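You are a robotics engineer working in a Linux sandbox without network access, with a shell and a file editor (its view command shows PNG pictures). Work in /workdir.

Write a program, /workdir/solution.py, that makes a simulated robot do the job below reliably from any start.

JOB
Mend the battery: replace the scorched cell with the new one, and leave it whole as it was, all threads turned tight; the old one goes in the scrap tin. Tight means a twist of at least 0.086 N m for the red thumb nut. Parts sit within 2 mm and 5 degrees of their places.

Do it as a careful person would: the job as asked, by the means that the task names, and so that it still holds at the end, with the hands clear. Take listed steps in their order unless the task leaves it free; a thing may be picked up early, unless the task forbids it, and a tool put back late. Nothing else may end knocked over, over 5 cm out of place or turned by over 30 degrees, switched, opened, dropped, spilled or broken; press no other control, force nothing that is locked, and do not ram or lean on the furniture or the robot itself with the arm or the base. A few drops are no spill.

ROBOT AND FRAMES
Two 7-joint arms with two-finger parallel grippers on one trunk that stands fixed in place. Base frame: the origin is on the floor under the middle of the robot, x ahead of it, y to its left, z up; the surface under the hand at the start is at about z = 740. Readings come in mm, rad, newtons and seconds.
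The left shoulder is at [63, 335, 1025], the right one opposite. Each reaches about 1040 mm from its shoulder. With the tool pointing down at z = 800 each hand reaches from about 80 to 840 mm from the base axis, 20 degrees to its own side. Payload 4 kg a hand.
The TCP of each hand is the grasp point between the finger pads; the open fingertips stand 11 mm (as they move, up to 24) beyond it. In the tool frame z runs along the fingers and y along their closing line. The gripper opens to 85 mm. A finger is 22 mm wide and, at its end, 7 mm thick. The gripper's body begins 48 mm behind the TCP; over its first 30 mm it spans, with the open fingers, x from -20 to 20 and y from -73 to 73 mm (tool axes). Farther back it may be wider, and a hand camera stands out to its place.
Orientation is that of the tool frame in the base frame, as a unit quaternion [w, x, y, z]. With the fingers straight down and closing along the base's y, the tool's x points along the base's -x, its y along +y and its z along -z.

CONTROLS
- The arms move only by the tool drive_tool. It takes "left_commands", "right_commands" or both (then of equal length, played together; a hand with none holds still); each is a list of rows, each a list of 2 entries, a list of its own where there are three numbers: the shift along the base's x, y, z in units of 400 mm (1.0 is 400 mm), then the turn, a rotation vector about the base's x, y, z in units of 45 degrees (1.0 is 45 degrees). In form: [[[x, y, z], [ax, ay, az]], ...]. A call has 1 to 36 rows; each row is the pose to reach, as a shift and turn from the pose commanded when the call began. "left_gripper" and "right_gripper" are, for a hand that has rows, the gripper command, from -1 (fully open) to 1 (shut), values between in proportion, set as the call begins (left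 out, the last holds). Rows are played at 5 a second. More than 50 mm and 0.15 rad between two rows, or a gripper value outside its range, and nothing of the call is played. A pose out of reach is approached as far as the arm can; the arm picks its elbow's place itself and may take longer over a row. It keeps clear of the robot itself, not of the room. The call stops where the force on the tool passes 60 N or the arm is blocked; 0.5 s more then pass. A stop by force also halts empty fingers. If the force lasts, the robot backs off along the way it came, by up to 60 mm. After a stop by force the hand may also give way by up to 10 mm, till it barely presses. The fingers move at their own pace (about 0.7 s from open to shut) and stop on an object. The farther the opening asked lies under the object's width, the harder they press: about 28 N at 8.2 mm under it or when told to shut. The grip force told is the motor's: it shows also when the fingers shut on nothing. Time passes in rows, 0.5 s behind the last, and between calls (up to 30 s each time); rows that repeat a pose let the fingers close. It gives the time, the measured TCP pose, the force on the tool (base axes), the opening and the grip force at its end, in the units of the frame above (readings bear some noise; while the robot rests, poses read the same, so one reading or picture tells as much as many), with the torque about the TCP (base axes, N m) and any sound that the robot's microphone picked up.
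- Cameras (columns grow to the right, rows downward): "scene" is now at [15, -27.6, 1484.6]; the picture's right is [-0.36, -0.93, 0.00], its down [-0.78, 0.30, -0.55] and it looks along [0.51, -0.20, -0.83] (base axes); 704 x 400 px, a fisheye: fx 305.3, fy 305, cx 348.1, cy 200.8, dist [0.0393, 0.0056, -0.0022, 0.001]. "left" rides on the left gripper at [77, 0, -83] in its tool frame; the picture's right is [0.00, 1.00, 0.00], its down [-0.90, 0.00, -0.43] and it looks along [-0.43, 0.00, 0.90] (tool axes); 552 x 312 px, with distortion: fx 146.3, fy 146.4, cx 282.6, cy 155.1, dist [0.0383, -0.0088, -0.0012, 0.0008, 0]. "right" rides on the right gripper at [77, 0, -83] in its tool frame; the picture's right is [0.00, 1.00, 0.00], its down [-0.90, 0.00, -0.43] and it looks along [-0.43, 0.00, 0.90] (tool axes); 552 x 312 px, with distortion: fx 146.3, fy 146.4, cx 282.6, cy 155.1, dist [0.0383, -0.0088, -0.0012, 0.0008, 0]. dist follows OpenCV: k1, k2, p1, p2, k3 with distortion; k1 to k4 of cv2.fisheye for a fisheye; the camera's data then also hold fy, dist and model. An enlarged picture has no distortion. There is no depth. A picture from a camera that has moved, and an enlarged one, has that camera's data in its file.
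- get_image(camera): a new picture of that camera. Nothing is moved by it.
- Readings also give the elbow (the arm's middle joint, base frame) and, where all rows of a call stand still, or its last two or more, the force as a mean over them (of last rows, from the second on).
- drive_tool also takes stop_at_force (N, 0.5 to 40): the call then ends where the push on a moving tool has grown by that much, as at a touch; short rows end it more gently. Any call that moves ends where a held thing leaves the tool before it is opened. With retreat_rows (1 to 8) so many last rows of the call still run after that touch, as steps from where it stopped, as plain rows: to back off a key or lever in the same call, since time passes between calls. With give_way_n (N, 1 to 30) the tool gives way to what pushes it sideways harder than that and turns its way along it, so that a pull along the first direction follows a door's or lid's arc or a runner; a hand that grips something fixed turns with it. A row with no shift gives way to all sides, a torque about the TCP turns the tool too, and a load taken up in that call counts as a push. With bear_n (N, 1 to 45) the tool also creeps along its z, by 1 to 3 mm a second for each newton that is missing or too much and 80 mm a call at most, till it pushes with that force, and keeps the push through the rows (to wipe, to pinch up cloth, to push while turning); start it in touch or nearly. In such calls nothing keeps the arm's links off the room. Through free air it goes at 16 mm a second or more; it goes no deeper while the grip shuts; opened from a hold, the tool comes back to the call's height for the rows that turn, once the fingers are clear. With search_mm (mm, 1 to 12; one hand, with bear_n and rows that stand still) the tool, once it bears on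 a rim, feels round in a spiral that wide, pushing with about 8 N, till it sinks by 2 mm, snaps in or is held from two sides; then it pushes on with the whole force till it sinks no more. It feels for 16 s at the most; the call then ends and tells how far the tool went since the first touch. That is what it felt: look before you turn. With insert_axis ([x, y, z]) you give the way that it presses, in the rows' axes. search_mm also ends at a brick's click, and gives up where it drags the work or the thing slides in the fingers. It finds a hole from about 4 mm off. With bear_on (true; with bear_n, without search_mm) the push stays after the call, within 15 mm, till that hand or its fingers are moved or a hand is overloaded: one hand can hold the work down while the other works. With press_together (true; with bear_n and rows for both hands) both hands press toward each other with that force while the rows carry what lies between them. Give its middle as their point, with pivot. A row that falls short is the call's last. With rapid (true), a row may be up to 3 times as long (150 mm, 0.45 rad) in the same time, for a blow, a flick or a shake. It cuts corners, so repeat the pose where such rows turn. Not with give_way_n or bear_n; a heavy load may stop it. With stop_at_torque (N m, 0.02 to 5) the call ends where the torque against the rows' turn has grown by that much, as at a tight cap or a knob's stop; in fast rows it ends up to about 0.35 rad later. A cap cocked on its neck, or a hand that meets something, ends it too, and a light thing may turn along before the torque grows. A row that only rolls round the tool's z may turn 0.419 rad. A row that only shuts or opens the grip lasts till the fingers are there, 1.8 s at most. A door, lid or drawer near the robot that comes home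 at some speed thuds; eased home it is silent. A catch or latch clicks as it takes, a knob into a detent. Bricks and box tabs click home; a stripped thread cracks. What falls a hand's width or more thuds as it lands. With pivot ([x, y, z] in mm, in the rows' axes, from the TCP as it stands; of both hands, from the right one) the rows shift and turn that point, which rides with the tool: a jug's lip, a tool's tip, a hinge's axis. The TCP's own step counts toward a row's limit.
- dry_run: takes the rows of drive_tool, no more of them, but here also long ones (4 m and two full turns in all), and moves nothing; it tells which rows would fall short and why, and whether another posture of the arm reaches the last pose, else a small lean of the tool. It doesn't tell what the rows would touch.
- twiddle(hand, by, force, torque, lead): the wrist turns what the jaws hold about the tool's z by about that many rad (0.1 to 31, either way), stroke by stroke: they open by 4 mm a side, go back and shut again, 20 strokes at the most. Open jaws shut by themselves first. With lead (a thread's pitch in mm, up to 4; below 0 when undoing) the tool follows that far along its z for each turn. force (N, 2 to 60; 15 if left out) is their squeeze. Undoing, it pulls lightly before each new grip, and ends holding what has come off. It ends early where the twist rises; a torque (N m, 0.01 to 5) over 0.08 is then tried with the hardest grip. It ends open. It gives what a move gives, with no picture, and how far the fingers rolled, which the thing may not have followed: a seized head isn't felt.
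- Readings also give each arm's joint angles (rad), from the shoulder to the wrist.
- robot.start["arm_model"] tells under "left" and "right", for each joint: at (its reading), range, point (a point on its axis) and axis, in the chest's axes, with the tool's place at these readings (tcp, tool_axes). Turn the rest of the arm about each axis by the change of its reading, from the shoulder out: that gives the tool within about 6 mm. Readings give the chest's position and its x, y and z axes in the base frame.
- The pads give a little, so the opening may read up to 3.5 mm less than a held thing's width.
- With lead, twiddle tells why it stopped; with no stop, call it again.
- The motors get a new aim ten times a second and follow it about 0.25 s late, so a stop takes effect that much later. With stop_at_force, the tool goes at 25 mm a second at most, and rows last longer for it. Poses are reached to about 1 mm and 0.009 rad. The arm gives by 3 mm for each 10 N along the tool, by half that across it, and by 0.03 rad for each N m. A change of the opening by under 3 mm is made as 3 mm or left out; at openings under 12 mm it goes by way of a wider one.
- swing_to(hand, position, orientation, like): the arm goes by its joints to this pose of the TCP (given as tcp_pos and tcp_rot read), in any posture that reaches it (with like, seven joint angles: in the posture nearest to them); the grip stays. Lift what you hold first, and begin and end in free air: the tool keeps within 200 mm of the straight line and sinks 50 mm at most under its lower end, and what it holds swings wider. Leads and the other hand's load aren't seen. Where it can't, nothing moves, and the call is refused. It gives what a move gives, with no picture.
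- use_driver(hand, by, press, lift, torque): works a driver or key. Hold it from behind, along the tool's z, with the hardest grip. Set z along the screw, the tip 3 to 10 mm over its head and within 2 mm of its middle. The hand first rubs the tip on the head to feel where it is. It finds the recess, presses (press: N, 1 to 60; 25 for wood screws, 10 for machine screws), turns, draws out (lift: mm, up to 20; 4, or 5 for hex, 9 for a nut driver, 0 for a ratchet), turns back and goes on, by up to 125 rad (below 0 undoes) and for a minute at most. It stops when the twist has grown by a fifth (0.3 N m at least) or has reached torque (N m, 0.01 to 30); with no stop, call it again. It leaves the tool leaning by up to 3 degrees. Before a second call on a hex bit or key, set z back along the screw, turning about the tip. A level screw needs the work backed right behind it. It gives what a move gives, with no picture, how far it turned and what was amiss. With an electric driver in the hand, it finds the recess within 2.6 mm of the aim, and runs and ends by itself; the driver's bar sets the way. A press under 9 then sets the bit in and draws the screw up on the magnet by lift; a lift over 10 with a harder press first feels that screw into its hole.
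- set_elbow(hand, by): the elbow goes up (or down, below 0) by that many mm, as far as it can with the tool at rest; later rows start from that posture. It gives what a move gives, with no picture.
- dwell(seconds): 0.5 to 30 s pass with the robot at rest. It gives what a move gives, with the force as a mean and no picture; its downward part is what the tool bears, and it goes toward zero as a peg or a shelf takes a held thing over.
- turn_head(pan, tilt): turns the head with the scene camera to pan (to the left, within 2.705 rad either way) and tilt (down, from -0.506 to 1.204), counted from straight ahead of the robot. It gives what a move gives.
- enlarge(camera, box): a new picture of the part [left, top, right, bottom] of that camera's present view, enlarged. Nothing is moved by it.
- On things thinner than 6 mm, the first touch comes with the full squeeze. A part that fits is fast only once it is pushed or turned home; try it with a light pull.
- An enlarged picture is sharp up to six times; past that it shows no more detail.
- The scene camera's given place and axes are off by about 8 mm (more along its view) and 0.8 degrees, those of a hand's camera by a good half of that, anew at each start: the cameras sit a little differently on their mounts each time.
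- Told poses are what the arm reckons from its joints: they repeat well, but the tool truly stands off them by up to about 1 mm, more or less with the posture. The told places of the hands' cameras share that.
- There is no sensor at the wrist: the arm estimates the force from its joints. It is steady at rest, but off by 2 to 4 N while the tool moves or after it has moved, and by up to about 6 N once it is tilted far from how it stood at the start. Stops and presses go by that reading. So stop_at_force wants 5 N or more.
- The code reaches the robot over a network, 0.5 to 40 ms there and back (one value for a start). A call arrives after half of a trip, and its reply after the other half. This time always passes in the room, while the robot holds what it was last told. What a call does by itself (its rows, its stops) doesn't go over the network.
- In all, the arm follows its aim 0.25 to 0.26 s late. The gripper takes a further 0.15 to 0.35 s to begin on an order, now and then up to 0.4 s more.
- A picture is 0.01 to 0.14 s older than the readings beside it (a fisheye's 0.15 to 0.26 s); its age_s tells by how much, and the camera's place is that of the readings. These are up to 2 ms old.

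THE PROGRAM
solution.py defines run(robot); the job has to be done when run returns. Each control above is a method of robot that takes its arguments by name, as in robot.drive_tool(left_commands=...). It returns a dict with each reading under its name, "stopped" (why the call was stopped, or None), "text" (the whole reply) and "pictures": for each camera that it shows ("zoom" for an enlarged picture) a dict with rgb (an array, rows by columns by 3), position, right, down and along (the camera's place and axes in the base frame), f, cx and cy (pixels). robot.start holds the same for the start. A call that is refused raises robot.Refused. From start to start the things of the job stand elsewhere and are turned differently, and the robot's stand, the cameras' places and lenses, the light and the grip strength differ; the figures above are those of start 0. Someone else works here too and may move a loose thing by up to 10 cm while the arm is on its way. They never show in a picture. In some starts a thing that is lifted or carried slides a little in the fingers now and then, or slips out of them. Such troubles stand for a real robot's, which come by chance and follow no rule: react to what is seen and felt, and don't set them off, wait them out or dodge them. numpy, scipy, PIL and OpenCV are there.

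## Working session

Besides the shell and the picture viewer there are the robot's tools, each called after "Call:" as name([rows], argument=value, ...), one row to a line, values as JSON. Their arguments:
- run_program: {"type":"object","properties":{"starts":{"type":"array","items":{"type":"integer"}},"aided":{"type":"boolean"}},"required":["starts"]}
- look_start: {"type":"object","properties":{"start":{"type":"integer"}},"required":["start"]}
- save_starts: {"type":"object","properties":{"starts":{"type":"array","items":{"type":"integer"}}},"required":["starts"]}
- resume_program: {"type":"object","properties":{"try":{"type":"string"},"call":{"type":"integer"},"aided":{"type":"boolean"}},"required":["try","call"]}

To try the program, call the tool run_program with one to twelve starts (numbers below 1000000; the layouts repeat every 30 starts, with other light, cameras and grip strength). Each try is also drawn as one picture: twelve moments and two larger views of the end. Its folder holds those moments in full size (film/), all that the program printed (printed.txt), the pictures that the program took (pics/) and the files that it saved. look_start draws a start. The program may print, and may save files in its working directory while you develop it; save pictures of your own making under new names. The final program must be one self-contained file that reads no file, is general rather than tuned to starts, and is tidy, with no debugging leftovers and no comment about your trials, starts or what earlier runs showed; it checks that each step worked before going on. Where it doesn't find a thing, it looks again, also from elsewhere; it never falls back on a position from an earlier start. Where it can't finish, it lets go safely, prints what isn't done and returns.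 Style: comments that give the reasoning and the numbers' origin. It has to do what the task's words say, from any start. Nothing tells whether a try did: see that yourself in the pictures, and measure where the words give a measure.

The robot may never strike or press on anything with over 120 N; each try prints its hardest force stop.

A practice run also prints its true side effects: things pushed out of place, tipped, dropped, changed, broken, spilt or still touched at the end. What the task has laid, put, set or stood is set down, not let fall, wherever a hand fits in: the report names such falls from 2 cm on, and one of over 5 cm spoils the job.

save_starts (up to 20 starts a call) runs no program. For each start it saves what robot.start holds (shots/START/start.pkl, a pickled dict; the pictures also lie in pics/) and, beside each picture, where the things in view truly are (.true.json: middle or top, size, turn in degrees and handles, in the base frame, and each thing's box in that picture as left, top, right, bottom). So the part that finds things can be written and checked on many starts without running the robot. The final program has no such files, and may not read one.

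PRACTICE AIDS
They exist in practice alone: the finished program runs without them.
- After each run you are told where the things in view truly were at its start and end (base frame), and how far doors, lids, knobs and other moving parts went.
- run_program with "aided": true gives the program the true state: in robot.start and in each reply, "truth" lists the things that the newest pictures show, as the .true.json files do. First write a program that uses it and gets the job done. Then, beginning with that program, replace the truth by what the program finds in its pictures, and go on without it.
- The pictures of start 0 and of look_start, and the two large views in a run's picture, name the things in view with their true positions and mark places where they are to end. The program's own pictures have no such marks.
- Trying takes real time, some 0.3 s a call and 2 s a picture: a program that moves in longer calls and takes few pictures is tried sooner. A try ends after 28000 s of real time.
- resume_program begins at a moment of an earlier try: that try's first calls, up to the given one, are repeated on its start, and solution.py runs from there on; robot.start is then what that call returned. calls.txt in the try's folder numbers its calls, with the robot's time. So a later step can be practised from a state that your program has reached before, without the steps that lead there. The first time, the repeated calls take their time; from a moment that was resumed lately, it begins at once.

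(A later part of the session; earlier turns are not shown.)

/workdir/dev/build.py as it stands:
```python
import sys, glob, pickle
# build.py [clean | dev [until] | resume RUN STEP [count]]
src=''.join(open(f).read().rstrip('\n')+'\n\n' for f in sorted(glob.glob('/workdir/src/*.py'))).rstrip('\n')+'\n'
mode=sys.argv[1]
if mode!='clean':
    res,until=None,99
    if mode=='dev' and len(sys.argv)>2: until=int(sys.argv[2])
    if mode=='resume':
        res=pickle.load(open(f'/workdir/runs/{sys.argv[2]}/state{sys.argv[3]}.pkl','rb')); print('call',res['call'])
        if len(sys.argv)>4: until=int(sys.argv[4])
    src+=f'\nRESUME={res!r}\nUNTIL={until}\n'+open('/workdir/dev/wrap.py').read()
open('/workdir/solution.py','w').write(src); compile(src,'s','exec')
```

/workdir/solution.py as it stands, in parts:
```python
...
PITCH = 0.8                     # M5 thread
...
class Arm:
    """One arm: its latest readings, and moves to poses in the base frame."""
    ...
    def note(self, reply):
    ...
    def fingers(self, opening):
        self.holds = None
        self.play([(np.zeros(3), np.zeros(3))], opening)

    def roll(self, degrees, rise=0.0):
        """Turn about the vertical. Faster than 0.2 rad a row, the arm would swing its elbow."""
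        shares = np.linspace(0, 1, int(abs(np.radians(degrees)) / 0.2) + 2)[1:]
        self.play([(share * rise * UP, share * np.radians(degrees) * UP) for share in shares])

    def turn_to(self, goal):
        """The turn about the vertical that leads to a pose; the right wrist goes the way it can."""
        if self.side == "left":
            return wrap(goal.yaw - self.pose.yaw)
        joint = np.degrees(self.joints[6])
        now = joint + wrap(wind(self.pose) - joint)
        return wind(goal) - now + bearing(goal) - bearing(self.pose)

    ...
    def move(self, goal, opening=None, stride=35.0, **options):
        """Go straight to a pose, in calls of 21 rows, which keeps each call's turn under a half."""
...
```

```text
truly, at the start (base frame, mm): battery case middle [462.0, -510.0, 772.0], turned -86.0 degrees; battery case lid middle [462.0, -510.0, 797.0], turned -86.0 degrees; cell middle [527.0, -358.0, 759.0], turned -127.0 degrees; red thumb nut middle [457.0, -448.0, 793.0], turned -86.0 degrees; red thumb nut middle [466.0, -571.0, 793.0], turned -86.0 degrees; scrap tin top [583.0, -601.0, 754.0], turned 115.0 degrees; scrap tin middle [583.0, -601.0, 761.0], turned 115.0 degrees; green kit board middle [522.0, -506.0, 748.0], turned -92.0 degrees; label middle [575.0, -240.0, 816.0], turned -90.0 degrees; mailer back wall middle [563.0, 0.0, 741.0], turned to -0.0 degrees (shut 90.0, open 0.0); mailer right back ear middle [562.0, -110.0, 741.0], turned to 0.0 degrees (shut 90.0, open 0.0); mailer middle [475.0, 0.0, 741.0], turned -90.0 degrees; mailer right outer wall middle [475.0, -120.0, 741.0], turned to -0.0 degrees (shut 90.0, open 0.0); mailer right lid wing middle [650.0, -100.0, 741.0], turned to 0.0 degrees (shut 90.0, open 0.0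); mailer lid middle [649.0, 0.0, 741.0], turned to -0.0 degrees (shut 90.0, open 0.0); mailer right wall top middle [475.0, -155.0, 741.0], turned to 0.0 degrees (shut 90.0, open 0.0)
truly, at the end (base frame, mm): battery case middle [454.0, -495.0, 772.0], turned -93.0 degrees; battery case lid middle [454.0, -494.0, 797.0], turned -93.0 degrees; cell middle [454.0, -495.0, 765.0], turned -92.0 degrees; red thumb nut middle [457.0, -433.0, 793.0], turned 69.0 degrees; red thumb nut middle [452.0, -557.0, 793.0], turned 58.0 degrees; scorched cell middle [567.0, -609.0, 763.0], turned 26.0 degrees; scrap tin top [582.0, -602.0, 754.0], turned 115.0 degrees; green kit board middle [522.0, -506.0, 748.0], turned -92.0 degrees; scrap tin middle [582.0, -602.0, 761.0], turned 115.0 degrees; mailer left front ear middle [388.0, 110.0, 741.0], turned to -0.0 degrees (shut 90.0, open 0.0); mailer front wall middle [387.0, 0.0, 741.0], turned to 0.0 degrees (shut 90.0, open 0.0); mailer left outer wall middle [475.0, 120.0, 741.0], turned to -0.0 degrees (shut 90.0, open 0.0); mailer left wall top middle [475.0, 155.0, 741.0], turned to 0.0 degrees (shut 90.0, open 0.0); label middle [575.0, -240.0, 816.0], turned -90.0 degrees; mailer left inner wall middle [475.0, 189.0, 741.0], turned to 0.0 degrees (shut 90.0, open 0.0); mailer middle [475.0, 0.0, 741.0], turned -90.0 degrees
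truly, parts that move: mailer back wall turns from 90 (shut) to 0 (open) degrees: -0 at the start, -0 to -0 on the way, -0 at the end; mailer right back ear turns from 90 (shut) to 0 (open) degrees: 0 at the start, 0 to 0 on the way, 0 at the end; mailer right outer wall turns from 90 (shut) to 0 (open) degrees: -0 at the start, -0 to -0 on the way, -0 at the end; mailer right lid wing turns from 90 (shut) to 0 (open) degrees: 0 at the start, 0 to 0 on the way, 0 at the end; mailer lid turns from 90 (shut) to 0 (open) degrees: -0 at the start, -0 to -0 on the way, -0 at the end; mailer right wall top turns from 90 (shut) to 0 (open) degrees: 0 at the start, 0 to 0 on the way, 0 at the end; mailer left front ear turns from 90 (shut) to 0 (open) degrees: -0 at the start, -0 to -0 on the way, -0 at the end; mailer front wall turns from 90 (shut) to 0 (open) degrees: 0 at the start, 0 to 0 on the way, 0 at the end
The battery is mended.

start 184: the program ran to its end; ended at 1306 s after 683 calls; force stops 0; side effects: none; picture: runs/048_start184/film.png
truly, at the start (base frame, mm): battery case middle [403.0, -558.0, 772.0], turned -94.0 degrees; battery case lid middle [403.0, -558.0, 797.0], turned -94.0 degrees; cell middle [403.0, -423.0, 759.0], turned -161.0 degrees; red thumb nut middle [407.0, -496.0, 793.0], turned -94.0 degrees; red thumb nut middle [399.0, -619.0, 793.0], turned -94.0 degrees; scrap tin top [559.0, -525.0, 754.0], turned -156.0 degrees; label middle [525.0, -190.0, 816.0], turned -90.0 degrees; green kit board middle [438.0, -475.0, 748.0], turned -93.0 degrees; scrap tin middle [559.0, -525.0, 761.0], turned -156.0 degrees; mailer right outer wall middle [425.0, -70.0, 741.0], turned to -0.0 degrees (shut 90.0,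 open 0.0); mailer right wall top middle [425.0, -105.0, 741.0], turned to 0.0 degrees (shut 90.0, open 0.0); mailer right back ear middle [512.0, -60.0, 741.0], turned to 0.0 degrees (shut 90.0, open 0.0); mailer right inner wall middle [425.0, -139.0, 741.0], turned to 0.0 degrees (shut 90.0, open 0.0); label feeder middle [586.0, -190.0, 777.0], turned -90.0 degrees; mailer right front ear middle [338.0, -60.0, 741.0], turned to -0.0 degrees (shut 90.0, open 0.0); mailer middle [425.0, 50.0, 741.0], turned -90.0 degrees
truly, at the end (base frame, mm): battery case middle [408.0, -555.0, 772.0], turned -95.0 degrees; battery case lid middle [408.0, -556.0, 797.0], turned -95.0 degrees; cell middle [408.0, -555.0, 765.0], turned -95.0 degrees; red thumb nut middle [413.0, -494.0, 793.0], turned 94.0 degrees; red thumb nut middle [403.0, -617.0, 793.0], turned 93.0 degrees; scorched cell middle [560.0, -527.0, 763.0], turned -66.0 degrees; scrap tin top [559.0, -526.0, 754.0], turned -155.0 degrees; green kit board middle [438.0, -475.0, 748.0], turned -93.0 degrees; scrap tin middle [559.0, -526.0, 761.0], turned -155.0 degrees; mailer front wall middle [337.0, 50.0, 741.0], turned to 0.0 degrees (shut 90.0, open 0.0); mailer left front ear middle [338.0, 160.0, 741.0], turned to -0.0 degrees (shut 90.0, open 0.0); mailer middle [425.0, 50.0, 741.0], turned -90.0 degrees; mailer left outer wall middle [425.0, 170.0, 741.0], turned to -0.0 degrees (shut 90.0, open 0.0); mailer left wall top middle [425.0, 205.0, 741.0], turned to 0.0 degrees (shut 90.0, open 0.0); mailer back wall middle [513.0, 50.0, 741.0], turned to -0.0 degrees (shut 90.0, open 0.0); mailer left inner wall middle [425.0, 239.0, 741.0], turned to 0.0 degrees (shut 90.0, open 0.0)
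truly, parts that move: mailer right outer wall turns from 90 (shut) to 0 (open) degrees: -0 at the start, -0 to -0 on the way, -0 at the end; mailer right wall top turns from 90 (shut) to 0 (open) degrees: 0 at the start, 0 to 0 on the way, 0 at the end; mailer right back ear turns from 90 (shut) to 0 (open) degrees: 0 at the start, 0 to 0 on the way, 0 at the end; mailer right inner wall turns from 90 (shut) to 0 (open) degrees: 0 at the start, 0 to 0 on the way, 0 at the end; mailer right front ear turns from 90 (shut) to 0 (open) degrees: -0 at the start, -0 to -0 on the way, -0 at the end; mailer front wall turns from 90 (shut) to 0 (open) degrees: 0 at the start, 0 to 0 on the way, 0 at the end; mailer left front ear turns from 90 (shut) to 0 (open) degrees: -0 at the start, -0 to -0 on the way, -0 at the end; mailer left outer wall turns from 90 (shut) to 0 (open) degrees: -0 at the start, -0 to -0 on the way, -0 at the end
screw on the right nut: the right nut is no longer where it was seen
The battery is mended.

start 185: the program ran to its end; ended at 1262 s after 604 calls; force stops 0; side effects: none; picture: runs/048_start185/film.png
truly, at the start (base frame, mm): battery case middle [369.0, -444.0, 772.0], turned -78.0 degrees; battery case lid middle [369.0, -444.0, 797.0], turned -78.0 degrees; cell middle [556.0, -338.0, 759.0], turned -88.0 degrees; red thumb nut middle [356.0, -384.0, 793.0], turned -78.0 degrees; red thumb nut middle [381.0, -505.0, 793.0], turned -78.0 degrees; scrap tin top [425.0, -608.0, 754.0], turned -83.0 degrees; mailer right outer wall middle [375.0, -70.0, 741.0], turned to -0.0 degrees (shut 90.0, open 0.0); label middle [475.0, -190.0, 816.0], turned -90.0 degrees; mailer middle [375.0, 50.0, 741.0],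 turned -90.0 degrees; scrap tin middle [425.0, -608.0, 761.0], turned -83.0 degrees; mailer right wall top middle [375.0, -105.0, 741.0], turned to 0.0 degrees (shut 90.0, open 0.0); mailer right back ear middle [462.0, -60.0, 741.0], turned to 0.0 degrees (shut 90.0, open 0.0); mailer right front ear middle [288.0, -60.0, 741.0], turned to -0.0 degrees (shut 90.0, open 0.0); green kit board middle [423.0, -470.0, 748.0], turned -94.0 degrees; mailer back wall middle [463.0, 50.0, 741.0], turned to -0.0 degrees (shut 90.0, open 0.0); mailer front wall middle [287.0, 50.0, 741.0], turned to 0.0 degrees (shut 90.0, open 0.0)
truly, at the end (base frame, mm): battery case middle [360.0, -449.0, 772.0], turned -77.0 degrees; battery case lid middle [360.0, -449.0, 797.0], turned -77.0 degrees; cell middle [360.0, -449.0, 765.0], turned -77.0 degrees; red thumb nut middle [346.0, -389.0, 793.0], turned 76.0 degrees; red thumb nut middle [374.0, -509.0, 793.0], turned 69.0 degrees; scorched cell middle [411.0, -609.0, 763.0], turned 9.0 degrees; scrap tin top [423.0, -608.0, 754.0], turned -82.0 degrees; green kit board middle [423.0, -471.0, 748.0], turned -94.0 degrees; scrap tin middle [423.0, -608.0, 761.0], turned -82.0 degrees; mailer middle [375.0, 50.0, 741.0], turned -90.0 degrees; mailer left outer wall middle [375.0, 170.0, 741.0], turned to -0.0 degrees (shut 90.0, open 0.0); mailer front wall middle [287.0, 50.0, 741.0], turned to 0.0 degrees (shut 90.0, open 0.0); mailer back wall middle [463.0, 50.0, 741.0], turned to -0.0 degrees (shut 90.0, open 0.0); mailer left wall top middle [375.0, 205.0, 741.0], turned to 0.0 degrees (shut 90.0, open 0.0); mailer left back ear middle [462.0, 160.0, 741.0], turned to 0.0 degrees (shut 90.0, open 0.0); mailer left front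 ear middle [288.0, 160.0, 741.0], turned to -0.0 degrees (shut 90.0, open 0.0)
truly, parts that move: mailer right outer wall turns from 90 (shut) to 0 (open) degrees: -0 at the start, -0 to -0 on the way, -0 at the end; mailer right wall top turns from 90 (shut) to 0 (open) degrees: 0 at the start, 0 to 0 on the way, 0 at the end; mailer right back ear turns from 90 (shut) to 0 (open) degrees: 0 at the start, 0 to 0 on the way, 0 at the end; mailer right front ear turns from 90 (shut) to 0 (open) degrees: -0 at the start, -0 to -0 on the way, -0 at the end; mailer back wall turns from 90 (shut) to 0 (open) degrees: -0 at the start, -0 to -0 on the way, -0 at the end; mailer front wall turns from 90 (shut) to 0 (open) degrees: 0 at the start, 0 to 0 on the way, 0 at the end; mailer left outer wall turns from 90 (shut) to 0 (open) degrees: -0 at the start, -0 to -0 on the way, -0 at the end; mailer left wall top turns from 90 (shut) to 0 (open) degrees: 0 at the start, 0 to 0 on the way, 0 at the end
screw on the right nut: the right nut does not get tight
The battery is mended.

start 186: the program ran to its end; ended at 1142 s after 563 calls; force stops 0; side effects: none; picture: runs/048_start186/film.png
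truly, at the start (base frame, mm): battery case middle [472.0, -565.0, 772.0], turned -82.0 degrees; battery case lid middle [472.0, -565.0, 797.0], turned -82.0 degrees; cell middle [518.0, -413.0, 759.0], turned -176.0 degrees; red thumb nut middle [464.0, -504.0, 793.0], turned -82.0 degrees; red thumb nut middle [480.0, -626.0, 793.0], turned -82.0 degrees; scrap tin top [623.0, -599.0, 754.0], turned 91.0 degrees; label middle [575.0, -240.0, 816.0], turned -90.0 degrees; mailer right back ear middle [562.0, -110.0, 741.0], turned to 0.0 degrees (shut 90.0, open 0.0); mailer right outer wall middle [475.0, -120.0, 741.0], turned to -0.0 degrees (shut 90.0, open 0.0); mailer back wall middle [563.0, 0.0, 741.0], turned to -0.0 degrees (shut 90.0, open 0.0); mailer right wall top middle [475.0, -155.0, 741.0], turned to 0.0 degrees (shut 90.0, open 0.0); mailer middle [475.0, 0.0, 741.0], turned -90.0 degrees; mailer right lid wing middle [650.0, -100.0, 741.0], turned to 0.0 degrees (shut 90.0, open 0.0); mailer right inner wall middle [475.0, -189.0, 741.0], turned to 0.0 degrees (shut 90.0, open 0.0); label feeder middle [636.0, -240.0, 777.0], turned -90.0 degrees; mailer lid middle [649.0, 0.0, 741.0], turned to -0.0 degrees (shut 90.0, open 0.0)
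truly, at the end (base frame, mm): battery case middle [488.0, -558.0, 772.0], turned -95.0 degrees; battery case lid middle [489.0, -558.0, 797.0], turned -95.0 degrees; cell middle [488.0, -558.0, 765.0], turned -95.0 degrees; red thumb nut middle [494.0, -497.0, 793.0], turned 54.0 degrees; red thumb nut middle [482.0, -620.0, 793.0], turned 40.0 degrees; scorched cell middle [606.0, -598.0, 763.0], turned 1.0 degrees; scrap tin top [621.0, -598.0, 754.0], turned 91.0 degrees; green kit board middle [525.0, -527.0, 748.0], turned -99.0 degrees; scrap tin middle [621.0, -598.0, 761.0], turned 91.0 degrees; mailer left front ear middle [388.0, 110.0, 741.0], turned to -0.0 degrees (shut 90.0, open 0.0); mailer front wall middle [387.0, 0.0, 741.0], turned to 0.0 degrees (shut 90.0, open 0.0); mailer left outer wall middle [475.0, 120.0, 741.0], turned to -0.0 degrees (shut 90.0, open 0.0); mailer left wall top middle [475.0, 155.0, 741.0], turned to 0.0 degrees (shut 90.0, open 0.0); mailer left inner wall middle [475.0, 189.0, 741.0], turned to 0.0 degrees (shut 90.0, open 0.0); mailer middle [475.0, 0.0, 741.0], turned -90.0 degrees; label middle [575.0, -240.0, 816.0], turned -90.0 degrees
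truly, parts that move: mailer right back ear turns from 90 (shut) to 0 (open) degrees: 0 at the start, 0 to 0 on the way, 0 at the end; mailer right outer wall turns from 90 (shut) to 0 (open) degrees: -0 at the start, -0 to -0 on the way, -0 at the end; mailer back wall turns from 90 (shut) to 0 (open) degrees: -0 at the start, -0 to -0 on the way, -0 at the end; mailer right wall top turns from 90 (shut) to 0 (open) degrees: 0 at the start, 0 to 0 on the way, 0 at the end; mailer right lid wing turns from 90 (shut) to 0 (open) degrees: 0 at the start, 0 to 0 on the way, 0 at the end; mailer right inner wall turns from 90 (shut) to 0 (open) degrees: 0 at the start, 0 to 0 on the way, 0 at the end; mailer lid turns from 90 (shut) to 0 (open) degrees: -0 at the start, -0 to -0 on the way, -0 at the end; mailer left front ear turns from 90 (shut) to 0 (open) degrees: -0 at the start, -0 to -0 on the way, -0 at the end
The battery is mended.

start 203: the program ran to its end; ended at 1139 s after 557 calls; force stops 0; side effects: none; picture: runs/048_start203/film.png
truly, at the start (base frame, mm): battery case middle [410.0, -428.0, 772.0], turned -141.0 degrees; battery case lid middle [410.0, -428.0, 797.0], turned -141.0 degrees; cell middle [361.0, -565.0, 759.0], turned -43.0 degrees; red thumb nut middle [459.0, -389.0, 793.0], turned -141.0 degrees; red thumb nut middle [362.0, -467.0, 793.0], turned -141.0 degrees; scrap tin top [439.0, -625.0, 754.0], turned -111.0 degrees; mailer front wall middle [337.0, 0.0, 741.0], turned to 0.0 degrees (shut 90.0, open 0.0); mailer middle [425.0, 0.0, 741.0], turned -90.0 degrees; mailer right front ear middle [338.0, -110.0, 741.0], turned to -0.0 degrees (shut 90.0, open 0.0); mailer right outer wall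 middle [425.0, -120.0, 741.0], turned to -0.0 degrees (shut 90.0, open 0.0); mailer left front ear middle [338.0, 110.0, 741.0], turned to -0.0 degrees (shut 90.0, open 0.0); mailer back wall middle [513.0, 0.0, 741.0], turned to -0.0 degrees (shut 90.0, open 0.0); mailer left outer wall middle [425.0, 120.0, 741.0], turned to -0.0 degrees (shut 90.0, open 0.0); mailer right wall top middle [425.0, -155.0, 741.0], turned to 0.0 degrees (shut 90.0, open 0.0); mailer right back ear middle [512.0, -110.0, 741.0], turned to 0.0 degrees (shut 90.0, open 0.0); mailer left wall top middle [425.0, 155.0, 741.0], turned to 0.0 degrees (shut 90.0, open 0.0)
truly, at the end (base frame, mm): battery case middle [392.0, -438.0, 772.0], turned -149.0 degrees; battery case lid middle [392.0, -438.0, 797.0], turned -149.0 degrees; cell middle [392.0, -438.0, 765.0], turned -149.0 degrees; red thumb nut middle [445.0, -406.0, 793.0], turned 11.0 degrees; red thumb nut middle [340.0, -471.0, 793.0], turned 1.0 degrees; scorched cell middle [435.0, -625.0, 763.0], turned 159.0 degrees; scrap tin top [437.0, -624.0, 754.0], turned -110.0 degrees; green kit board middle [443.0, -509.0, 748.0], turned -96.0 degrees; scrap tin middle [437.0, -624.0, 761.0], turned -110.0 degrees; mailer left front ear middle [338.0, 110.0, 741.0], turned to -0.0 degrees (shut 90.0, open 0.0); mailer left outer wall middle [425.0, 120.0, 741.0], turned to -0.0 degrees (shut 90.0, open 0.0); mailer left wall top middle [425.0, 155.0, 741.0], turned to 0.0 degrees (shut 90.0, open 0.0); mailer left inner wall middle [425.0, 189.0, 741.0], turned to 0.0 degrees (shut 90.0, open 0.0); mailer front wall middle [337.0, 0.0, 741.0], turned to 0.0 degrees (shut 90.0, open 0.0); mailer middle [425.0, 0.0, 741.0], turned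 -90.0 degrees; mailer left back ear middle [512.0, 110.0, 741.0], turned to 0.0 degrees (shut 90.0, open 0.0)
truly, parts that move: mailer front wall turns from 90 (shut) to 0 (open) degrees: 0 at the start, 0 to 0 on the way, 0 at the end; mailer right front ear turns from 90 (shut) to 0 (open) degrees: -0 at the start, -0 to -0 on the way, -0 at the end; mailer right outer wall turns from 90 (shut) to 0 (open) degrees: -0 at the start, -0 to -0 on the way, -0 at the end; mailer left front ear turns from 90 (shut) to 0 (open) degrees: -0 at the start, -0 to -0 on the way, -0 at the end; mailer back wall turns from 90 (shut) to 0 (open) degrees: -0 at the start, -0 to -0 on the way, -0 at the end; mailer left outer wall turns from 90 (shut) to 0 (open) degrees: -0 at the start, -0 to -0 on the way, -0 at the end; mailer right wall top turns from 90 (shut) to 0 (open) degrees: 0 at the start, 0 to 0 on the way, 0 at the end; mailer right back ear turns from 90 (shut) to 0 (open) degrees: 0 at the start, 0 to 0 on the way, 0 at the end
The battery is mended.
```

```bash
cd /workdir && cat dev/inside.py | head -40; python3 dev/inside.py '048_*'; ls runs/048_start185; grep -n "twiddle" runs/048_start185/calls.txt | cut -c1-260 | tail -45
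```

```text
exec(open('/workdir/dev/rep.py').read())
ims=[]
for d in sorted(glob.glob('/workdir/runs/'+sys.argv[1])):
    run=os.path.basename(d)
    L=[l.split() for l in open(d+'/calls.txt') if l.split()]
    tw=min(int(l[0]) for l in L if l[-1]=='twiddle')
    C=[int(l[0]) for l in L if l[-1]=='enlarge' and int(l[0])<tw][::-1]
    for c in C:
        im=cv2.imread(picfile(run,c)); cl=colours(im[:,:,::-1].astype(np.float32))
        if (cl['blue']&(im[:,:,0].astype(int)-im[:,:,2]>40)).sum()>2500: break
    im=cv2.resize(im,(552,312)); cv2.putText(im,f'{run} call {c}',(3,18),cv2.FONT_HERSHEY_SIMPLEX,0.7,(0,255,255),2); ims.append(im)
mont(ims,3,0.85)
calls.txt
film
film.png
pics
printed.txt
solution.py
443:443 757.9 s twiddle
447:447 772.0 s twiddle
451:451 786.7 s twiddle
455:455 801.0 s twiddle
459:459 815.4 s twiddle
463:463 829.6 s twiddle
467:467 844.0 s twiddle
471:471 858.1 s twiddle
475:475 872.2 s twiddle
479:479 886.4 s twiddle
483:483 900.8 s twiddle
487:487 920.0 s twiddle
491:491 935.1 s twiddle
522:522 991.2 s twiddle
526:526 1005.4 s twiddle
530:530 1019.5 s twiddle
534:534 1033.6 s twiddle
538:538 1047.7 s twiddle
542:542 1062.2 s twiddle
546:546 1076.3 s twiddle
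550:550 1090.4 s twiddle
554:554 1104.8 s twiddle
558:558 1119.3 s twiddle
562:562 1133.4 s twiddle
566:566 1153.7 s twiddle
570:570 1168.8 s twiddle
574:574 1182.1 s twiddle
577:577 1195.4 s twiddle
581:581 1210.1 s twiddle
585:585 1217.9 s twiddle
597:597 1243.3 s twiddle
600:600 1256.0 s twiddle
```

View /workdir/v/a.png

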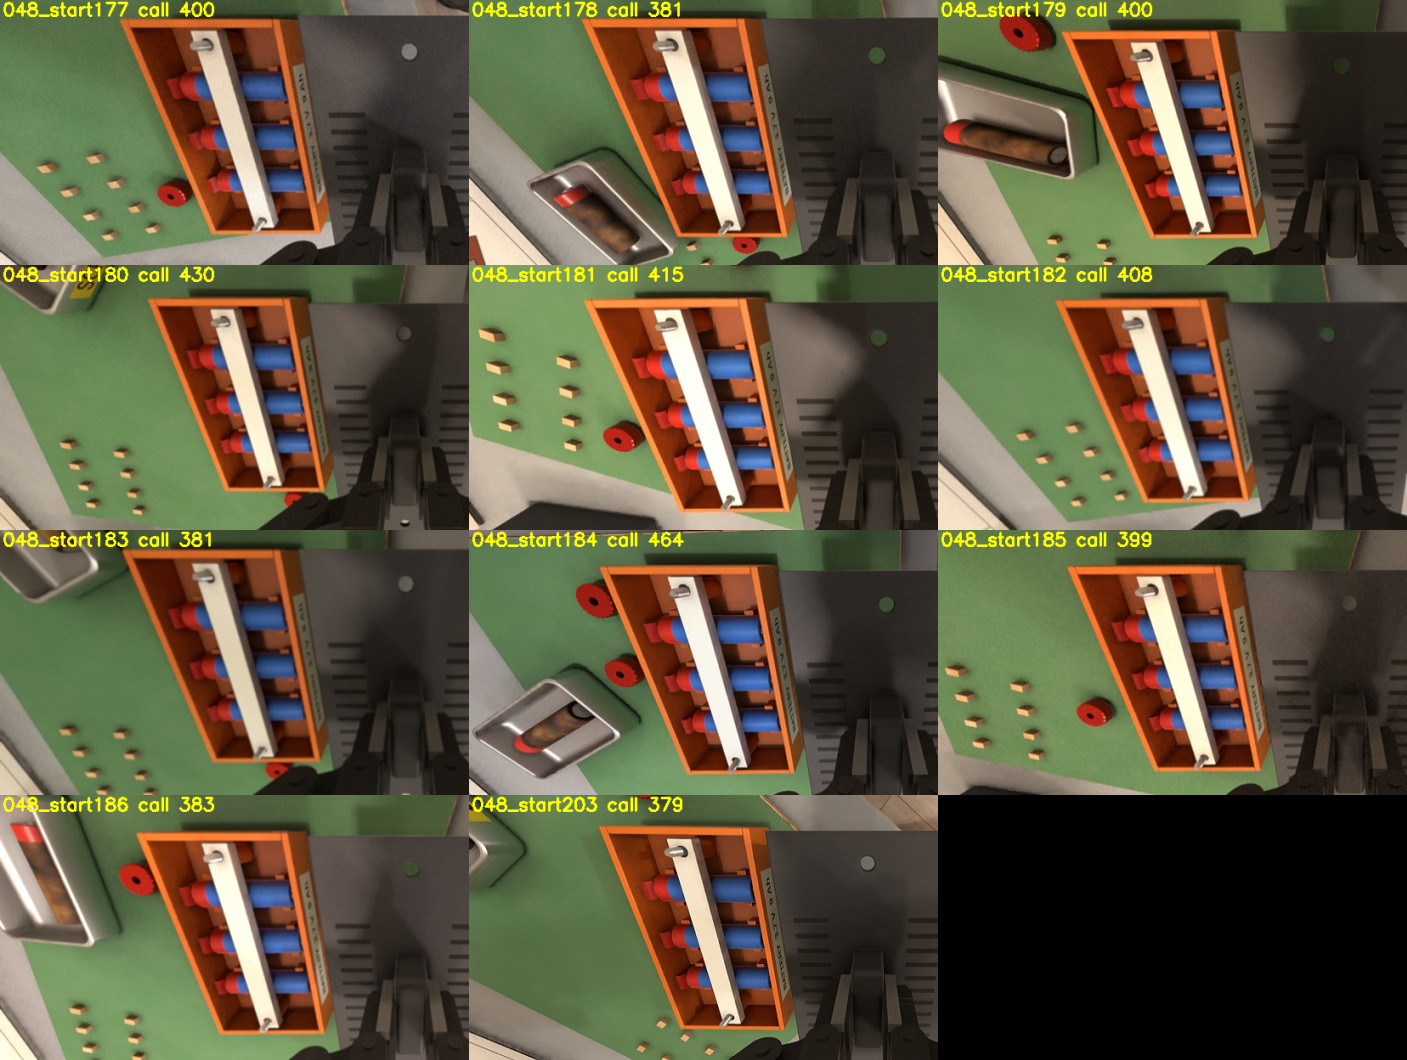

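```bash
cd /workdir && sed -n '556,610p' runs/048_start185/calls.txt | awk '{printf "%s:%s:%s  ", $1,$2,$4} END{print ""}'; cat dev/seq.py; cat dev/wrap.py; python3 dev/seq.py 048_start185 556 604 4 0.6
```

```text
556:1108.8:enlarge  557:1109.8:drive_tool  558:1119.3:twiddle  559:1123.2:drive_tool  560:1123.2:enlarge  561:1124.2:drive_tool  562:1133.4:twiddle  563:1137.3:drive_tool  564:1137.3:enlarge  565:1138.3:drive_tool  566:1153.7:twiddle  567:1155.5:drive_tool  568:1155.5:enlarge  569:1156.4:drive_tool  570:1168.8:twiddle  571:1169.9:drive_tool  572:1169.9:enlarge  573:1170.9:drive_tool  574:1182.1:twiddle  575:1182.1:enlarge  576:1183.1:drive_tool  577:1195.4:twiddle  578:1196.5:drive_tool  579:1196.5:enlarge  580:1197.5:drive_tool  581:1210.1:twiddle  582:1211.2:drive_tool  583:1211.2:enlarge  584:1212.2:drive_tool  585:1217.9:twiddle  586:1218.8:drive_tool  587:1220.0:drive_tool  588:1222.7:drive_tool  589:1222.7:enlarge  590:1223.9:drive_tool  591:1223.9:enlarge  592:1227.1:drive_tool  593:1229.1:drive_tool  594:1231.0:drive_tool  595:1231.0:enlarge  596:1232.0:drive_tool  597:1243.3:twiddle  598:1243.3:enlarge  599:1244.3:drive_tool  600:1256.0:twiddle  601:1257.2:drive_tool  602:1260.3:drive_tool  603:1260.3:enlarge  604:1262.3:drive_tool  
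exec(open('/workdir/dev/rep.py').read())
run=sys.argv[1]; a,b=int(sys.argv[2]),int(sys.argv[3])
L=[l.split() for l in open(f'/workdir/runs/{run}/calls.txt') if l.split()]
ims=[]
for l in L:
    if l[-1]=='enlarge' and a<=int(l[0])<=b:
        im=cv2.resize(cv2.imread(picfile(run,int(l[0]))),(552,312)); cv2.putText(im,f'{run[4:]} call {l[0]} {l[1]}s',(3,18),cv2.FONT_HERSHEY_SIMPLEX,0.7,(0,255,255),2); ims.append(im)
mont(ims,int(sys.argv[4]) if len(sys.argv)>4 else 3,float(sys.argv[5]) if len(sys.argv)>5 else 0.7)

# ================================================================ development logging only
import pickle as _pk, time as _time, traceback as _tb
np.set_printoptions(precision=1, suppress=True, linewidth=200)
_LOG = open('log.txt', 'w', buffering=1)
def _log(*a): print(*a, file=_LOG)
_S = dict(n=RESUME['call'] if RESUME else 0, truth={}, fits=[], t=0, seen={})
_ALL = {p.name: p for p in (BOARD, CASE, STUD, TIN, LID, BAR, *NUTS, *CELLS)}
_TRUE = {'case': 'battery case', 'lid': 'battery case lid', 'clamp bar': 'white clamp bar', 'scrap tin': 'scrap tin', 'new cell': 'cell',
         'scorched cell': 'scorched cell', 'left nut': 'red thumb nut', 'right nut': 'red thumb nut', 'board': 'green kit board'}
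def _P(p): return '%.1f %.1f %.1f y%.1f t%.1f' % (*p.at, p.yaw, p.tilt)
class _Proxy:
    def __init__(s, r): s._r = r; s.start = r.start; s.Refused = r.Refused
    def __getattr__(s, name):
        def call(**kw):
            _S['n'] += 1
            try: r = getattr(s._r, name)(**kw)
            except s.Refused as e:
                _log('!!!! REFUSED', _S['n'], name, e); _S['n'] -= 1; raise
            if r.get('truth'):
                _S['truth'] = [t for t in r['truth'] if 'centre' in t and t['name'] in _TRUE.values()]
                _log('     T', '; '.join('%s %d %d %d y%d t%d' % (t['name'].split()[-1] if t['name'] != 'scorched cell' else 'old', *t['centre'], t['yaw'], t['tilt']) for t in _S['truth'] if 'board' not in t['name']))
            if 'right_tcp_pos' in r:
                h = kw.get('hand') or ('left' if 'left_commands' in kw else 'right')
                p = Pose(r[h + '_tcp_pos'], Rotation.from_quat(np.roll(r[h + '_tcp_rot'], -1)).as_matrix())
                extra = [l[:110] for l in r['text'].split('\n') if not l.startswith(('left_', 'right_', 'chest', 'head', 'time', 'right joints', 'left joints', 'stopped'))]
                _S['t'] = r['time']
                _log('%4d' % _S['n'], '%.0fs' % r['time'], h[0], name[:5], _P(p), 'w%.1f' % r[h + '_grip_width'], 'F', np.array(r[h + '_wrist_force']), 'j7 %.0f' % np.degrees(r[h + '_joint angles'][6]),
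                     'ey %.0f' % r[h + '_elbow'][1], 'g%s' % kw['stop_at_force'] if 'stop_at_force' in kw else '', ('STOP ' + r['stopped'].replace('the force on the tool changed by as much as was asked', 'force')[:100]) if r['stopped'] else '', extra or '')
            return r
        return call
_look0 = Eye.look
def _look(self, *a, **k):
    v = _look0(self, *a, **k); v.call = _S['n']; v.mount0 = self.mount; return v
Eye.look = _look
_fit0 = fit
def fit(part, guess, views, slack, span):
    _S['deep'] = _S.get('deep', 0) + 1
    try: pose, q = _fit0(part, guess, views, slack, span)
    finally: _S['deep'] -= 1
    if _S['deep']: return pose, q
    d = guess.inverse() * pose
    _log('     fit', part.name, [v.call for v in views], _P(pose), 'd', d.at, 'q%.2f' % q)
    _S['fits'].append(dict(part=part.name, guess=(guess.at, guess.axes), pose=(pose.at, pose.axes), q=q, slack=slack, span=span,
                           views=[(v.call, v.tool.at, v.tool.axes, v.opening, v.mount0, v.hiding) for v in views]))
    return pose, q
_ff0 = fit_fallen
def fit_fallen(part, guess, views):
    pose, q = _ff0(part, guess, views); _log('     fit', part.name, [v.call for v in views], _P(pose), 'fallen', 'q%.2f' % q); return pose, q
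_fm0 = fit_mount
def fit_mount(views, lid):
    m, l, e = _fm0(views, lid); _log('     mount', m[:3], np.degrees(m[3:]), _P(l), 'err %.2f' % e, ['%.2f' % agreement(LID, l, [v]) for v in views]); return m, l, e
_ag0 = agreement
def agreement(part, pose, views, play=0.0):
    q = _ag0(part, pose, views, play)
    if play: _log('     agree %.2f' % q)
    return q
def _trace(cls, name):
    f = getattr(cls, name)
    def g(self, *a, **k):
        _log('  >', name, *[x.name if isinstance(x, Part) else _P(x) if isinstance(x, Pose) else x for x in a])
        try: r = f(self, *a, **k)
        except Trouble as e:
            if not hasattr(e, 'told'): e.told = 1; _log('!!!! TROUBLE', _S['n'], name, e)
            raise
        if r is not None: _log('  <', name, _P(r) if isinstance(r, Pose) else r)
        if name == 'pick' and getattr(self, 'probe', None): _log('     PROBE', *self.probe); self.probe = None
        if name == 'lower': _log('     off', (self.right.pose * self.grasp).at - a[0].at)
        if name == 'check_grasp': _log('     grasp', self.grasp.at, np.degrees(Rotation.from_matrix(self.grasp.axes @ np.diag([1, -1, -1.])).as_rotvec()))
        return r
    setattr(cls, name, g)
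for _n in 'survey find check_grasp pick lower parking put_down'.split(): _trace(Hands, _n)
for _n in 'undo unscrew thread_holds start_nut tighten find_slot brace lies_in_tin note_fall press_home check_seat'.split(): _trace(Job, _n)
_steps0 = Job.steps
def _steps(self):
    out = []
    for i, (name, step) in enumerate(_steps0(self)):
        def g(i=i, name=name, step=step):
            attempt = self.attempt
            _log('====', i, name, 'attempt', attempt, 'call', _S['n'], 't', _S['t'])
            if not attempt:
                L = lambda p: (p.at.tolist(), p.axes.tolist())
                _pk.dump(dict(step=i, call=_S['n'], things={p.name: L(q) for p, q in self.things.items()}, fitted=[p.name for p in self.fitted],
                              slot=self.slot and L(self.slot), mount=self.eye.mount.tolist()), open('state%d.pkl' % i, 'wb'))
            try: step()
            except Trouble as e:
                if not hasattr(e, 'told'): _log('!!!! TROUBLE', _S['n'], name, e)
                raise
            finally: _pk.dump(_S['fits'], open('fits.pkl', 'wb'))
        out.append((name, g))
    if RESUME:
        self.things = {_ALL[n]: Pose(*q) for n, q in RESUME['things'].items()}; self.fitted = {_ALL[n] for n in RESUME['fitted']}
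        self.slot = RESUME['slot'] and Pose(*RESUME['slot']); self.eye.mount = np.array(RESUME['mount']); self.home = self.things[CASE]; self.survey()
        out = out[RESUME['step']:]
    return out[:UNTIL]
Job.steps = _steps
_run0 = run
def run(robot):
    try: _run0(_Proxy(robot))
    except Exception:
        _log(_tb.format_exc()); raise
    finally: _pk.dump(_S['fits'], open('fits.pkl', 'wb'))

def force_slips(*plan):
    """plan: (part name, nth grip of it, mode, value): 'lift' mm over the grip height, or 'carry' share of the first long level move"""
    plan = list(plan); grips = {}; st = {}
    grip0, move0 = Hands.grip, Arm.move
    def grip(self, part, pose, width, *a):
        grip0(self, part, pose, width, *a); grips[part.name] = grips.get(part.name, 0) + 1
        st.clear()
        for p in plan:
            if p[0] == part.name and p[1] == grips[part.name]: st.update(p=p, z=self.right.pose.at[2])
    def move(self, goal, opening=None, stride=35.0, **o):
        if st and self.side == 'right' and self.holds:
            _, _, mode, v = st['p']; at = None
            if mode == 'lift' and goal.at[2] > st['z'] + v - 0.5: at = Pose([*goal.at[:2], st['z'] + v], goal.axes)
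            if mode == 'carry' and apart(goal, self.pose) > 40:
                w = self.way(goal, 5); at = w[min(int(v * len(w)), len(w) - 1)]
            if at:
                st.clear(); move0(self, at, None, stride, **o); _log('#### FORCED SLIP', _S['n'])
                w = self.opening; self.fingers(w + 4); self.fingers(0)
                raise Trouble("it slipped out of the fingers (forced)")
        move0(self, goal, opening, stride, **o)
    Hands.grip, Arm.move = grip, move

def slip_plans(*plans):
    """the plan is chosen by the start's head pan"""
    global run
    run1 = run
    def run(robot):
        k = int(abs(robot.start['right_tcp_pos'][0]) * 10 + abs(robot.start['right_tcp_pos'][1]) * 10) % len(plans)
        print('plan', k, plans[k]); force_slips(*plans[k]); run1(robot)
```

View /workdir/v/a.png

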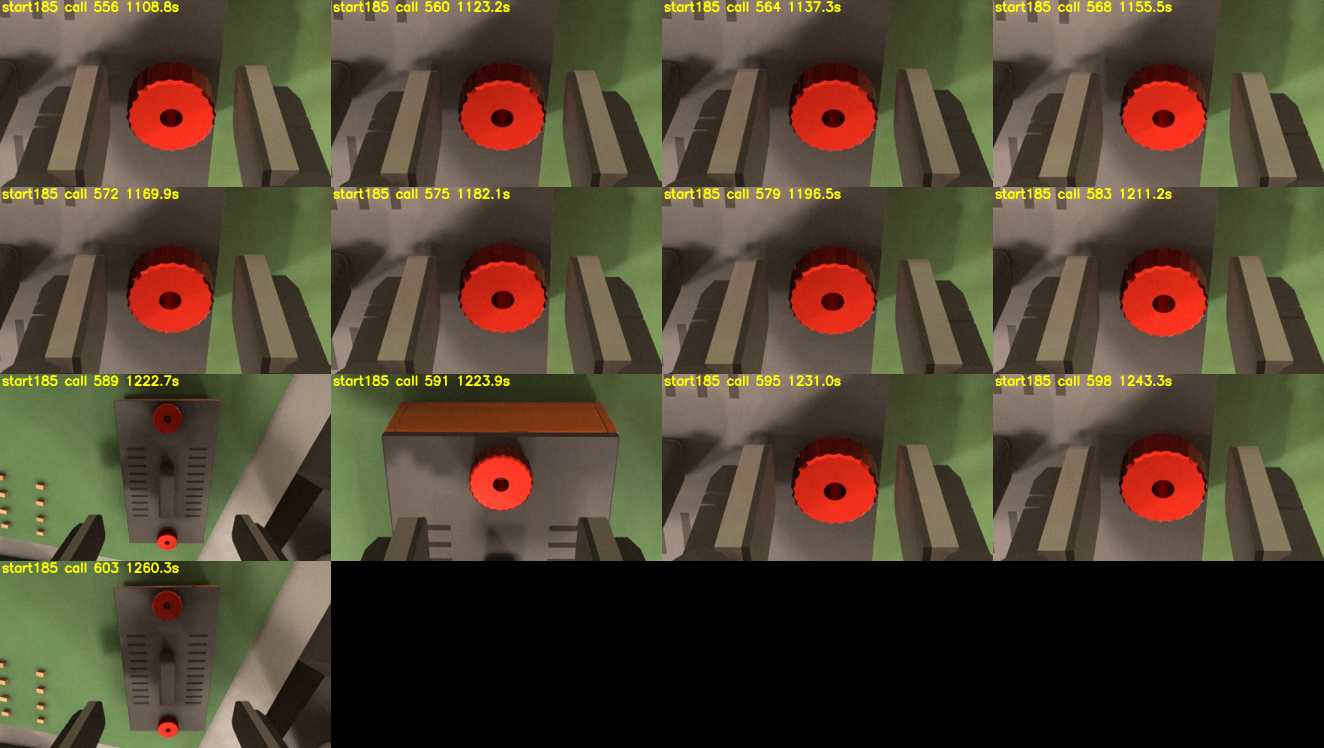

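```bash
cd /workdir && python3 dev/build.py clean && cat >> solution.py <<'EOF'


def run(robot):
    arm = Arm(robot, "right")
    def show(tag, r):
        print(tag, '%.1f' % r['time'], 'yaw %.1f' % arm.pose.yaw, 'z %.1f' % arm.pose.at[2], 'w %.1f' % arm.opening, r.get('stopped'), [l[:200] for l in r['text'].split('\n') if not l.startswith(('left_', 'right_', 'chest', 'head', 'time', 'right joints', 'left joints', 'stopped'))], r['right_torque'])
    show('start', robot.start)
    home = arm.pose
    def tw(by, torque):
        r = robot.twiddle(hand='right', by=float(np.radians(by)), lead=PITCH, torque=torque); arm.note(r); show(f'tw {by} {torque}', r)
        if arm.opening < 28: arm.fingers(32)
        if abs(arm.turn_to(home)) > 5: arm.roll(arm.turn_to(home))
        arm.move(home)
    for by, t in ((175, .13), (17, .15), (175, .13), (17, .15), (175, .13), (17, .15), (17, .15), (30, .15), (30, .15), (30,.13), (30, .13)):
        tw(by, t)
EOF
```

```text
(no output)
```

Call:
resume_program(try="048_start185", call=565)

```text
start 185: the program ran to its end; ended at 1294 s after 33 calls; force stops 0; side effects: none; picture: runs/049_start185/film.png
truly, at the start (base frame, mm): battery case middle [369.0, -444.0, 772.0], turned -78.0 degrees; battery case lid middle [369.0, -444.0, 797.0], turned -78.0 degrees; cell middle [556.0, -338.0, 759.0], turned -88.0 degrees; red thumb nut middle [356.0, -384.0, 793.0], turned -78.0 degrees; red thumb nut middle [381.0, -505.0, 793.0], turned -78.0 degrees; scrap tin top [425.0, -608.0, 754.0], turned -83.0 degrees; mailer right outer wall middle [375.0, -70.0, 741.0], turned to -0.0 degrees (shut 90.0, open 0.0); label middle [475.0, -190.0, 816.0], turned -90.0 degrees; mailer middle [375.0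, 50.0, 741.0], turned -90.0 degrees; scrap tin middle [425.0, -608.0, 761.0], turned -83.0 degrees; mailer right wall top middle [375.0, -105.0, 741.0], turned to 0.0 degrees (shut 90.0, open 0.0); mailer right back ear middle [462.0, -60.0, 741.0], turned to 0.0 degrees (shut 90.0, open 0.0); mailer right front ear middle [288.0, -60.0, 741.0], turned to -0.0 degrees (shut 90.0, open 0.0); green kit board middle [423.0, -470.0, 748.0], turned -94.0 degrees; mailer back wall middle [463.0, 50.0, 741.0], turned to -0.0 degrees (shut 90.0, open 0.0); mailer front wall middle [287.0, 50.0, 741.0], turned to 0.0 degrees (shut 90.0, open 0.0)
truly, at the end (base frame, mm): battery case middle [359.0, -449.0, 772.0], turned -78.0 degrees; battery case lid middle [360.0, -449.0, 797.0], turned -78.0 degrees; cell middle [359.0, -449.0, 765.0], turned -78.0 degrees; red thumb nut middle [347.0, -388.0, 793.0], turned 75.0 degrees; red thumb nut middle [372.0, -510.0, 793.0], turned 79.0 degrees; scorched cell middle [411.0, -609.0, 763.0], turned 9.0 degrees; scrap tin top [423.0, -608.0, 754.0], turned -82.0 degrees; green kit board middle [423.0, -471.0, 748.0], turned -94.0 degrees; scrap tin middle [423.0, -608.0, 761.0], turned -82.0 degrees; microcontroller middle [375.0, -212.0, 748.0], turned -4.0 degrees; mailer middle [375.0, 50.0, 741.0], turned -90.0 degrees; mailer left outer wall middle [375.0, 170.0, 741.0], turned to -0.0 degrees (shut 90.0, open 0.0); mailer front wall middle [287.0, 50.0, 741.0], turned to 0.0 degrees (shut 90.0, open 0.0); mailer back wall middle [463.0, 50.0, 741.0], turned to -0.0 degrees (shut 90.0, open 0.0); mailer left wall top middle [375.0, 205.0, 741.0], turned to 0.0 degrees (shut 90.0, open 0.0); mailer left back ear middle [462.0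, 160.0, 741.0], turned to 0.0 degrees (shut 90.0, open 0.0)
truly, parts that move: mailer right outer wall turns from 90 (shut) to 0 (open) degrees: -0 at the start, -0 to -0 on the way, -0 at the end; mailer right wall top turns from 90 (shut) to 0 (open) degrees: 0 at the start, 0 to 0 on the way, 0 at the end; mailer right back ear turns from 90 (shut) to 0 (open) degrees: 0 at the start, 0 to 0 on the way, 0 at the end; mailer right front ear turns from 90 (shut) to 0 (open) degrees: -0 at the start, -0 to -0 on the way, -0 at the end; mailer back wall turns from 90 (shut) to 0 (open) degrees: -0 at the start, -0 to -0 on the way, -0 at the end; mailer front wall turns from 90 (shut) to 0 (open) degrees: 0 at the start, 0 to 0 on the way, 0 at the end; mailer left outer wall turns from 90 (shut) to 0 (open) degrees: -0 at the start, -0 to -0 on the way, -0 at the end; mailer left wall top turns from 90 (shut) to 0 (open) degrees: 0 at the start, 0 to 0 on the way, 0 at the end
start 1138.3 yaw -165.9 z 816.0 w 32.8 None [] [-0.37, -0.26, 0.04]
tw 175 0.13 1152.2 yaw 110.8 z 815.9 w 34.0 the twist at the wrist rose to the torque asked for ['fingers rolled: 1.222', 'strokes: 3'] [-0.3, 0.04, 0.06]
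tw 17 0.15 1167.5 yaw 179.1 z 815.9 w 33.6 the twist at the wrist rose to the torque asked for ['fingers rolled: 0.017', 'strokes: 2'] [-0.44, 0.28, 0.06]
tw 175 0.13 1181.6 yaw 179.3 z 815.9 w 33.6 the twist at the wrist rose to the torque asked for ['fingers rolled: 0.035', 'strokes: 2'] [-0.22, -0.12, 0.02]
tw 17 0.15 1196.2 yaw -176.9 z 816.1 w 33.6 the twist at the wrist rose to the torque asked for ['fingers rolled: 0.175', 'strokes: 2'] [-0.19, 0.05, -0.03]
tw 175 0.13 1209.8 yaw -176.6 z 816.6 w 33.6 the twist at the wrist rose to the torque asked for ['fingers rolled: 0.035', 'strokes: 2'] [-0.21, 0.11, 0.0]
tw 17 0.15 1223.5 yaw -178.7 z 815.5 w 33.6 the twist at the wrist rose to the torque asked for ['fingers rolled: 0.035', 'strokes: 2'] [-0.19, -0.07, 0.09]
tw 17 0.15 1237.4 yaw -179.2 z 815.3 w 33.6 the twist at the wrist rose to the torque asked for ['fingers rolled: 0.017', 'strokes: 2'] [-0.3, 0.05, 0.04]
tw 30 0.15 1251.3 yaw 178.5 z 815.8 w 33.6 the twist at the wrist rose to the torque asked for ['fingers rolled: 0.017', 'strokes: 2'] [-0.34, -0.43, 0.16]
tw 30 0.15 1264.9 yaw -176.3 z 816.1 w 33.6 the twist at the wrist rose to the torque asked for ['fingers rolled: 0.122', 'strokes: 2'] [-0.29, 0.11, 0.04]
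tw 30 0.13 1278.5 yaw -176.1 z 815.6 w 33.6 the twist at the wrist rose to the torque asked for ['fingers rolled: 0.035', 'strokes: 2'] [-0.22, -0.1, 0.12]
tw 30 0.13 1291.8 yaw -176.1 z 815.9 w 33.6 the twist at the wrist rose to the torque asked for ['fingers rolled: 0.035', 'strokes: 2'] [-0.49, -0.14, -0.01]
```

```bash
cd /workdir && cat runs/*/log.txt | grep " twidd " | sed -E 's/.*(STOP [^[]*)\[.*/\1/; t; s/.*/no stop/' | sort | uniq -c | sort -rn; grep -l " twidd " runs/*/log.txt | wc -l; grep -h " twidd " runs/*/log.txt | grep STOP | grep -v "rose to the torque" | cut -c1-330 | tail -12; grep -h "twid\|stopped\|STOP" runs/00*/printed.txt runs/01*/printed.txt 2>/dev/null | grep -o "the twist[^'\"\[]*\|the fingers s[^'\"\[]*" | sort | uniq -c | sort -rn | head
```

```text
   1655 no stop
    295 STOP the twist at the wrist rose to the torque asked for 
74
```

```bash
cd /workdir && python3 - <<'EOF'
import glob,os
# per nut: durations of the twiddles from the first slow one on, in all unaided runs
for d in sorted(glob.glob('runs/03[89]_*')+glob.glob('runs/048_*')):
    L=[l.split() for l in open(d+'/calls.txt') if l.split()]
    T=[(int(l[0]),float(l[1])-float(p[1])) for p,l in zip(L,L[1:]) if l[-1]=='twiddle']
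    groups=[[T[0]]]
    for a,b in zip(T,T[1:]):
        if b[0]-a[0]>8: groups.append([])
        groups[-1].append(b)
    print(os.path.basename(d), ' | '.join('%d: '%len(g)+' '.join('%.1f'%t for _,t in g[10:] or g) for g in groups))
EOF
```

```text
038_start157 13: 9.1 14.2 11.8 | 13: 9.1 14.6 11.4
038_start158 13: 9.5 14.1 11.1 | 13: 9.5 13.7 11.6
038_start159 13: 9.5 14.4 11.5 | 13: 9.1 13.8 11.5
038_start160 13: 9.5 13.8 11.4 | 13: 9.4 14.5 11.4
038_start161 13: 9.1 14.1 11.4 | 13: 9.2 15.5 11.8
038_start162 13: 9.4 14.2 11.4 | 13: 9.1 14.5 11.5
038_start163 13: 9.2 14.6 11.5 | 13: 9.5 13.9 11.5
038_start164 13: 9.1 13.9 11.6 | 13: 9.5 14.3 11.5
038_start165 13: 9.2 13.8 11.4 | 13: 9.5 14.1 11.5
038_start166 13: 9.2 13.8 11.1 | 13: 9.1 14.0 11.7
039_start167 13: 9.2 14.5 11.5 | 13: 9.2 14.4 11.5
039_start168 13: 9.8 14.6 11.6 | 13: 9.3 14.3 12.1
039_start169 13: 9.2 13.9 11.1 | 13: 9.5 14.2 11.8
039_start170 13: 9.1 14.1 11.6 | 13: 9.1 14.7 11.7
039_start171 13: 9.2 13.8 11.4 | 13: 9.3 13.9 11.4
039_start172 13: 9.5 13.8 11.7 | 13: 9.5 13.9 11.7Traceback (most recent call last):
  File "<stdin>", line 6, in <module>
IndexError: list index out of range
```

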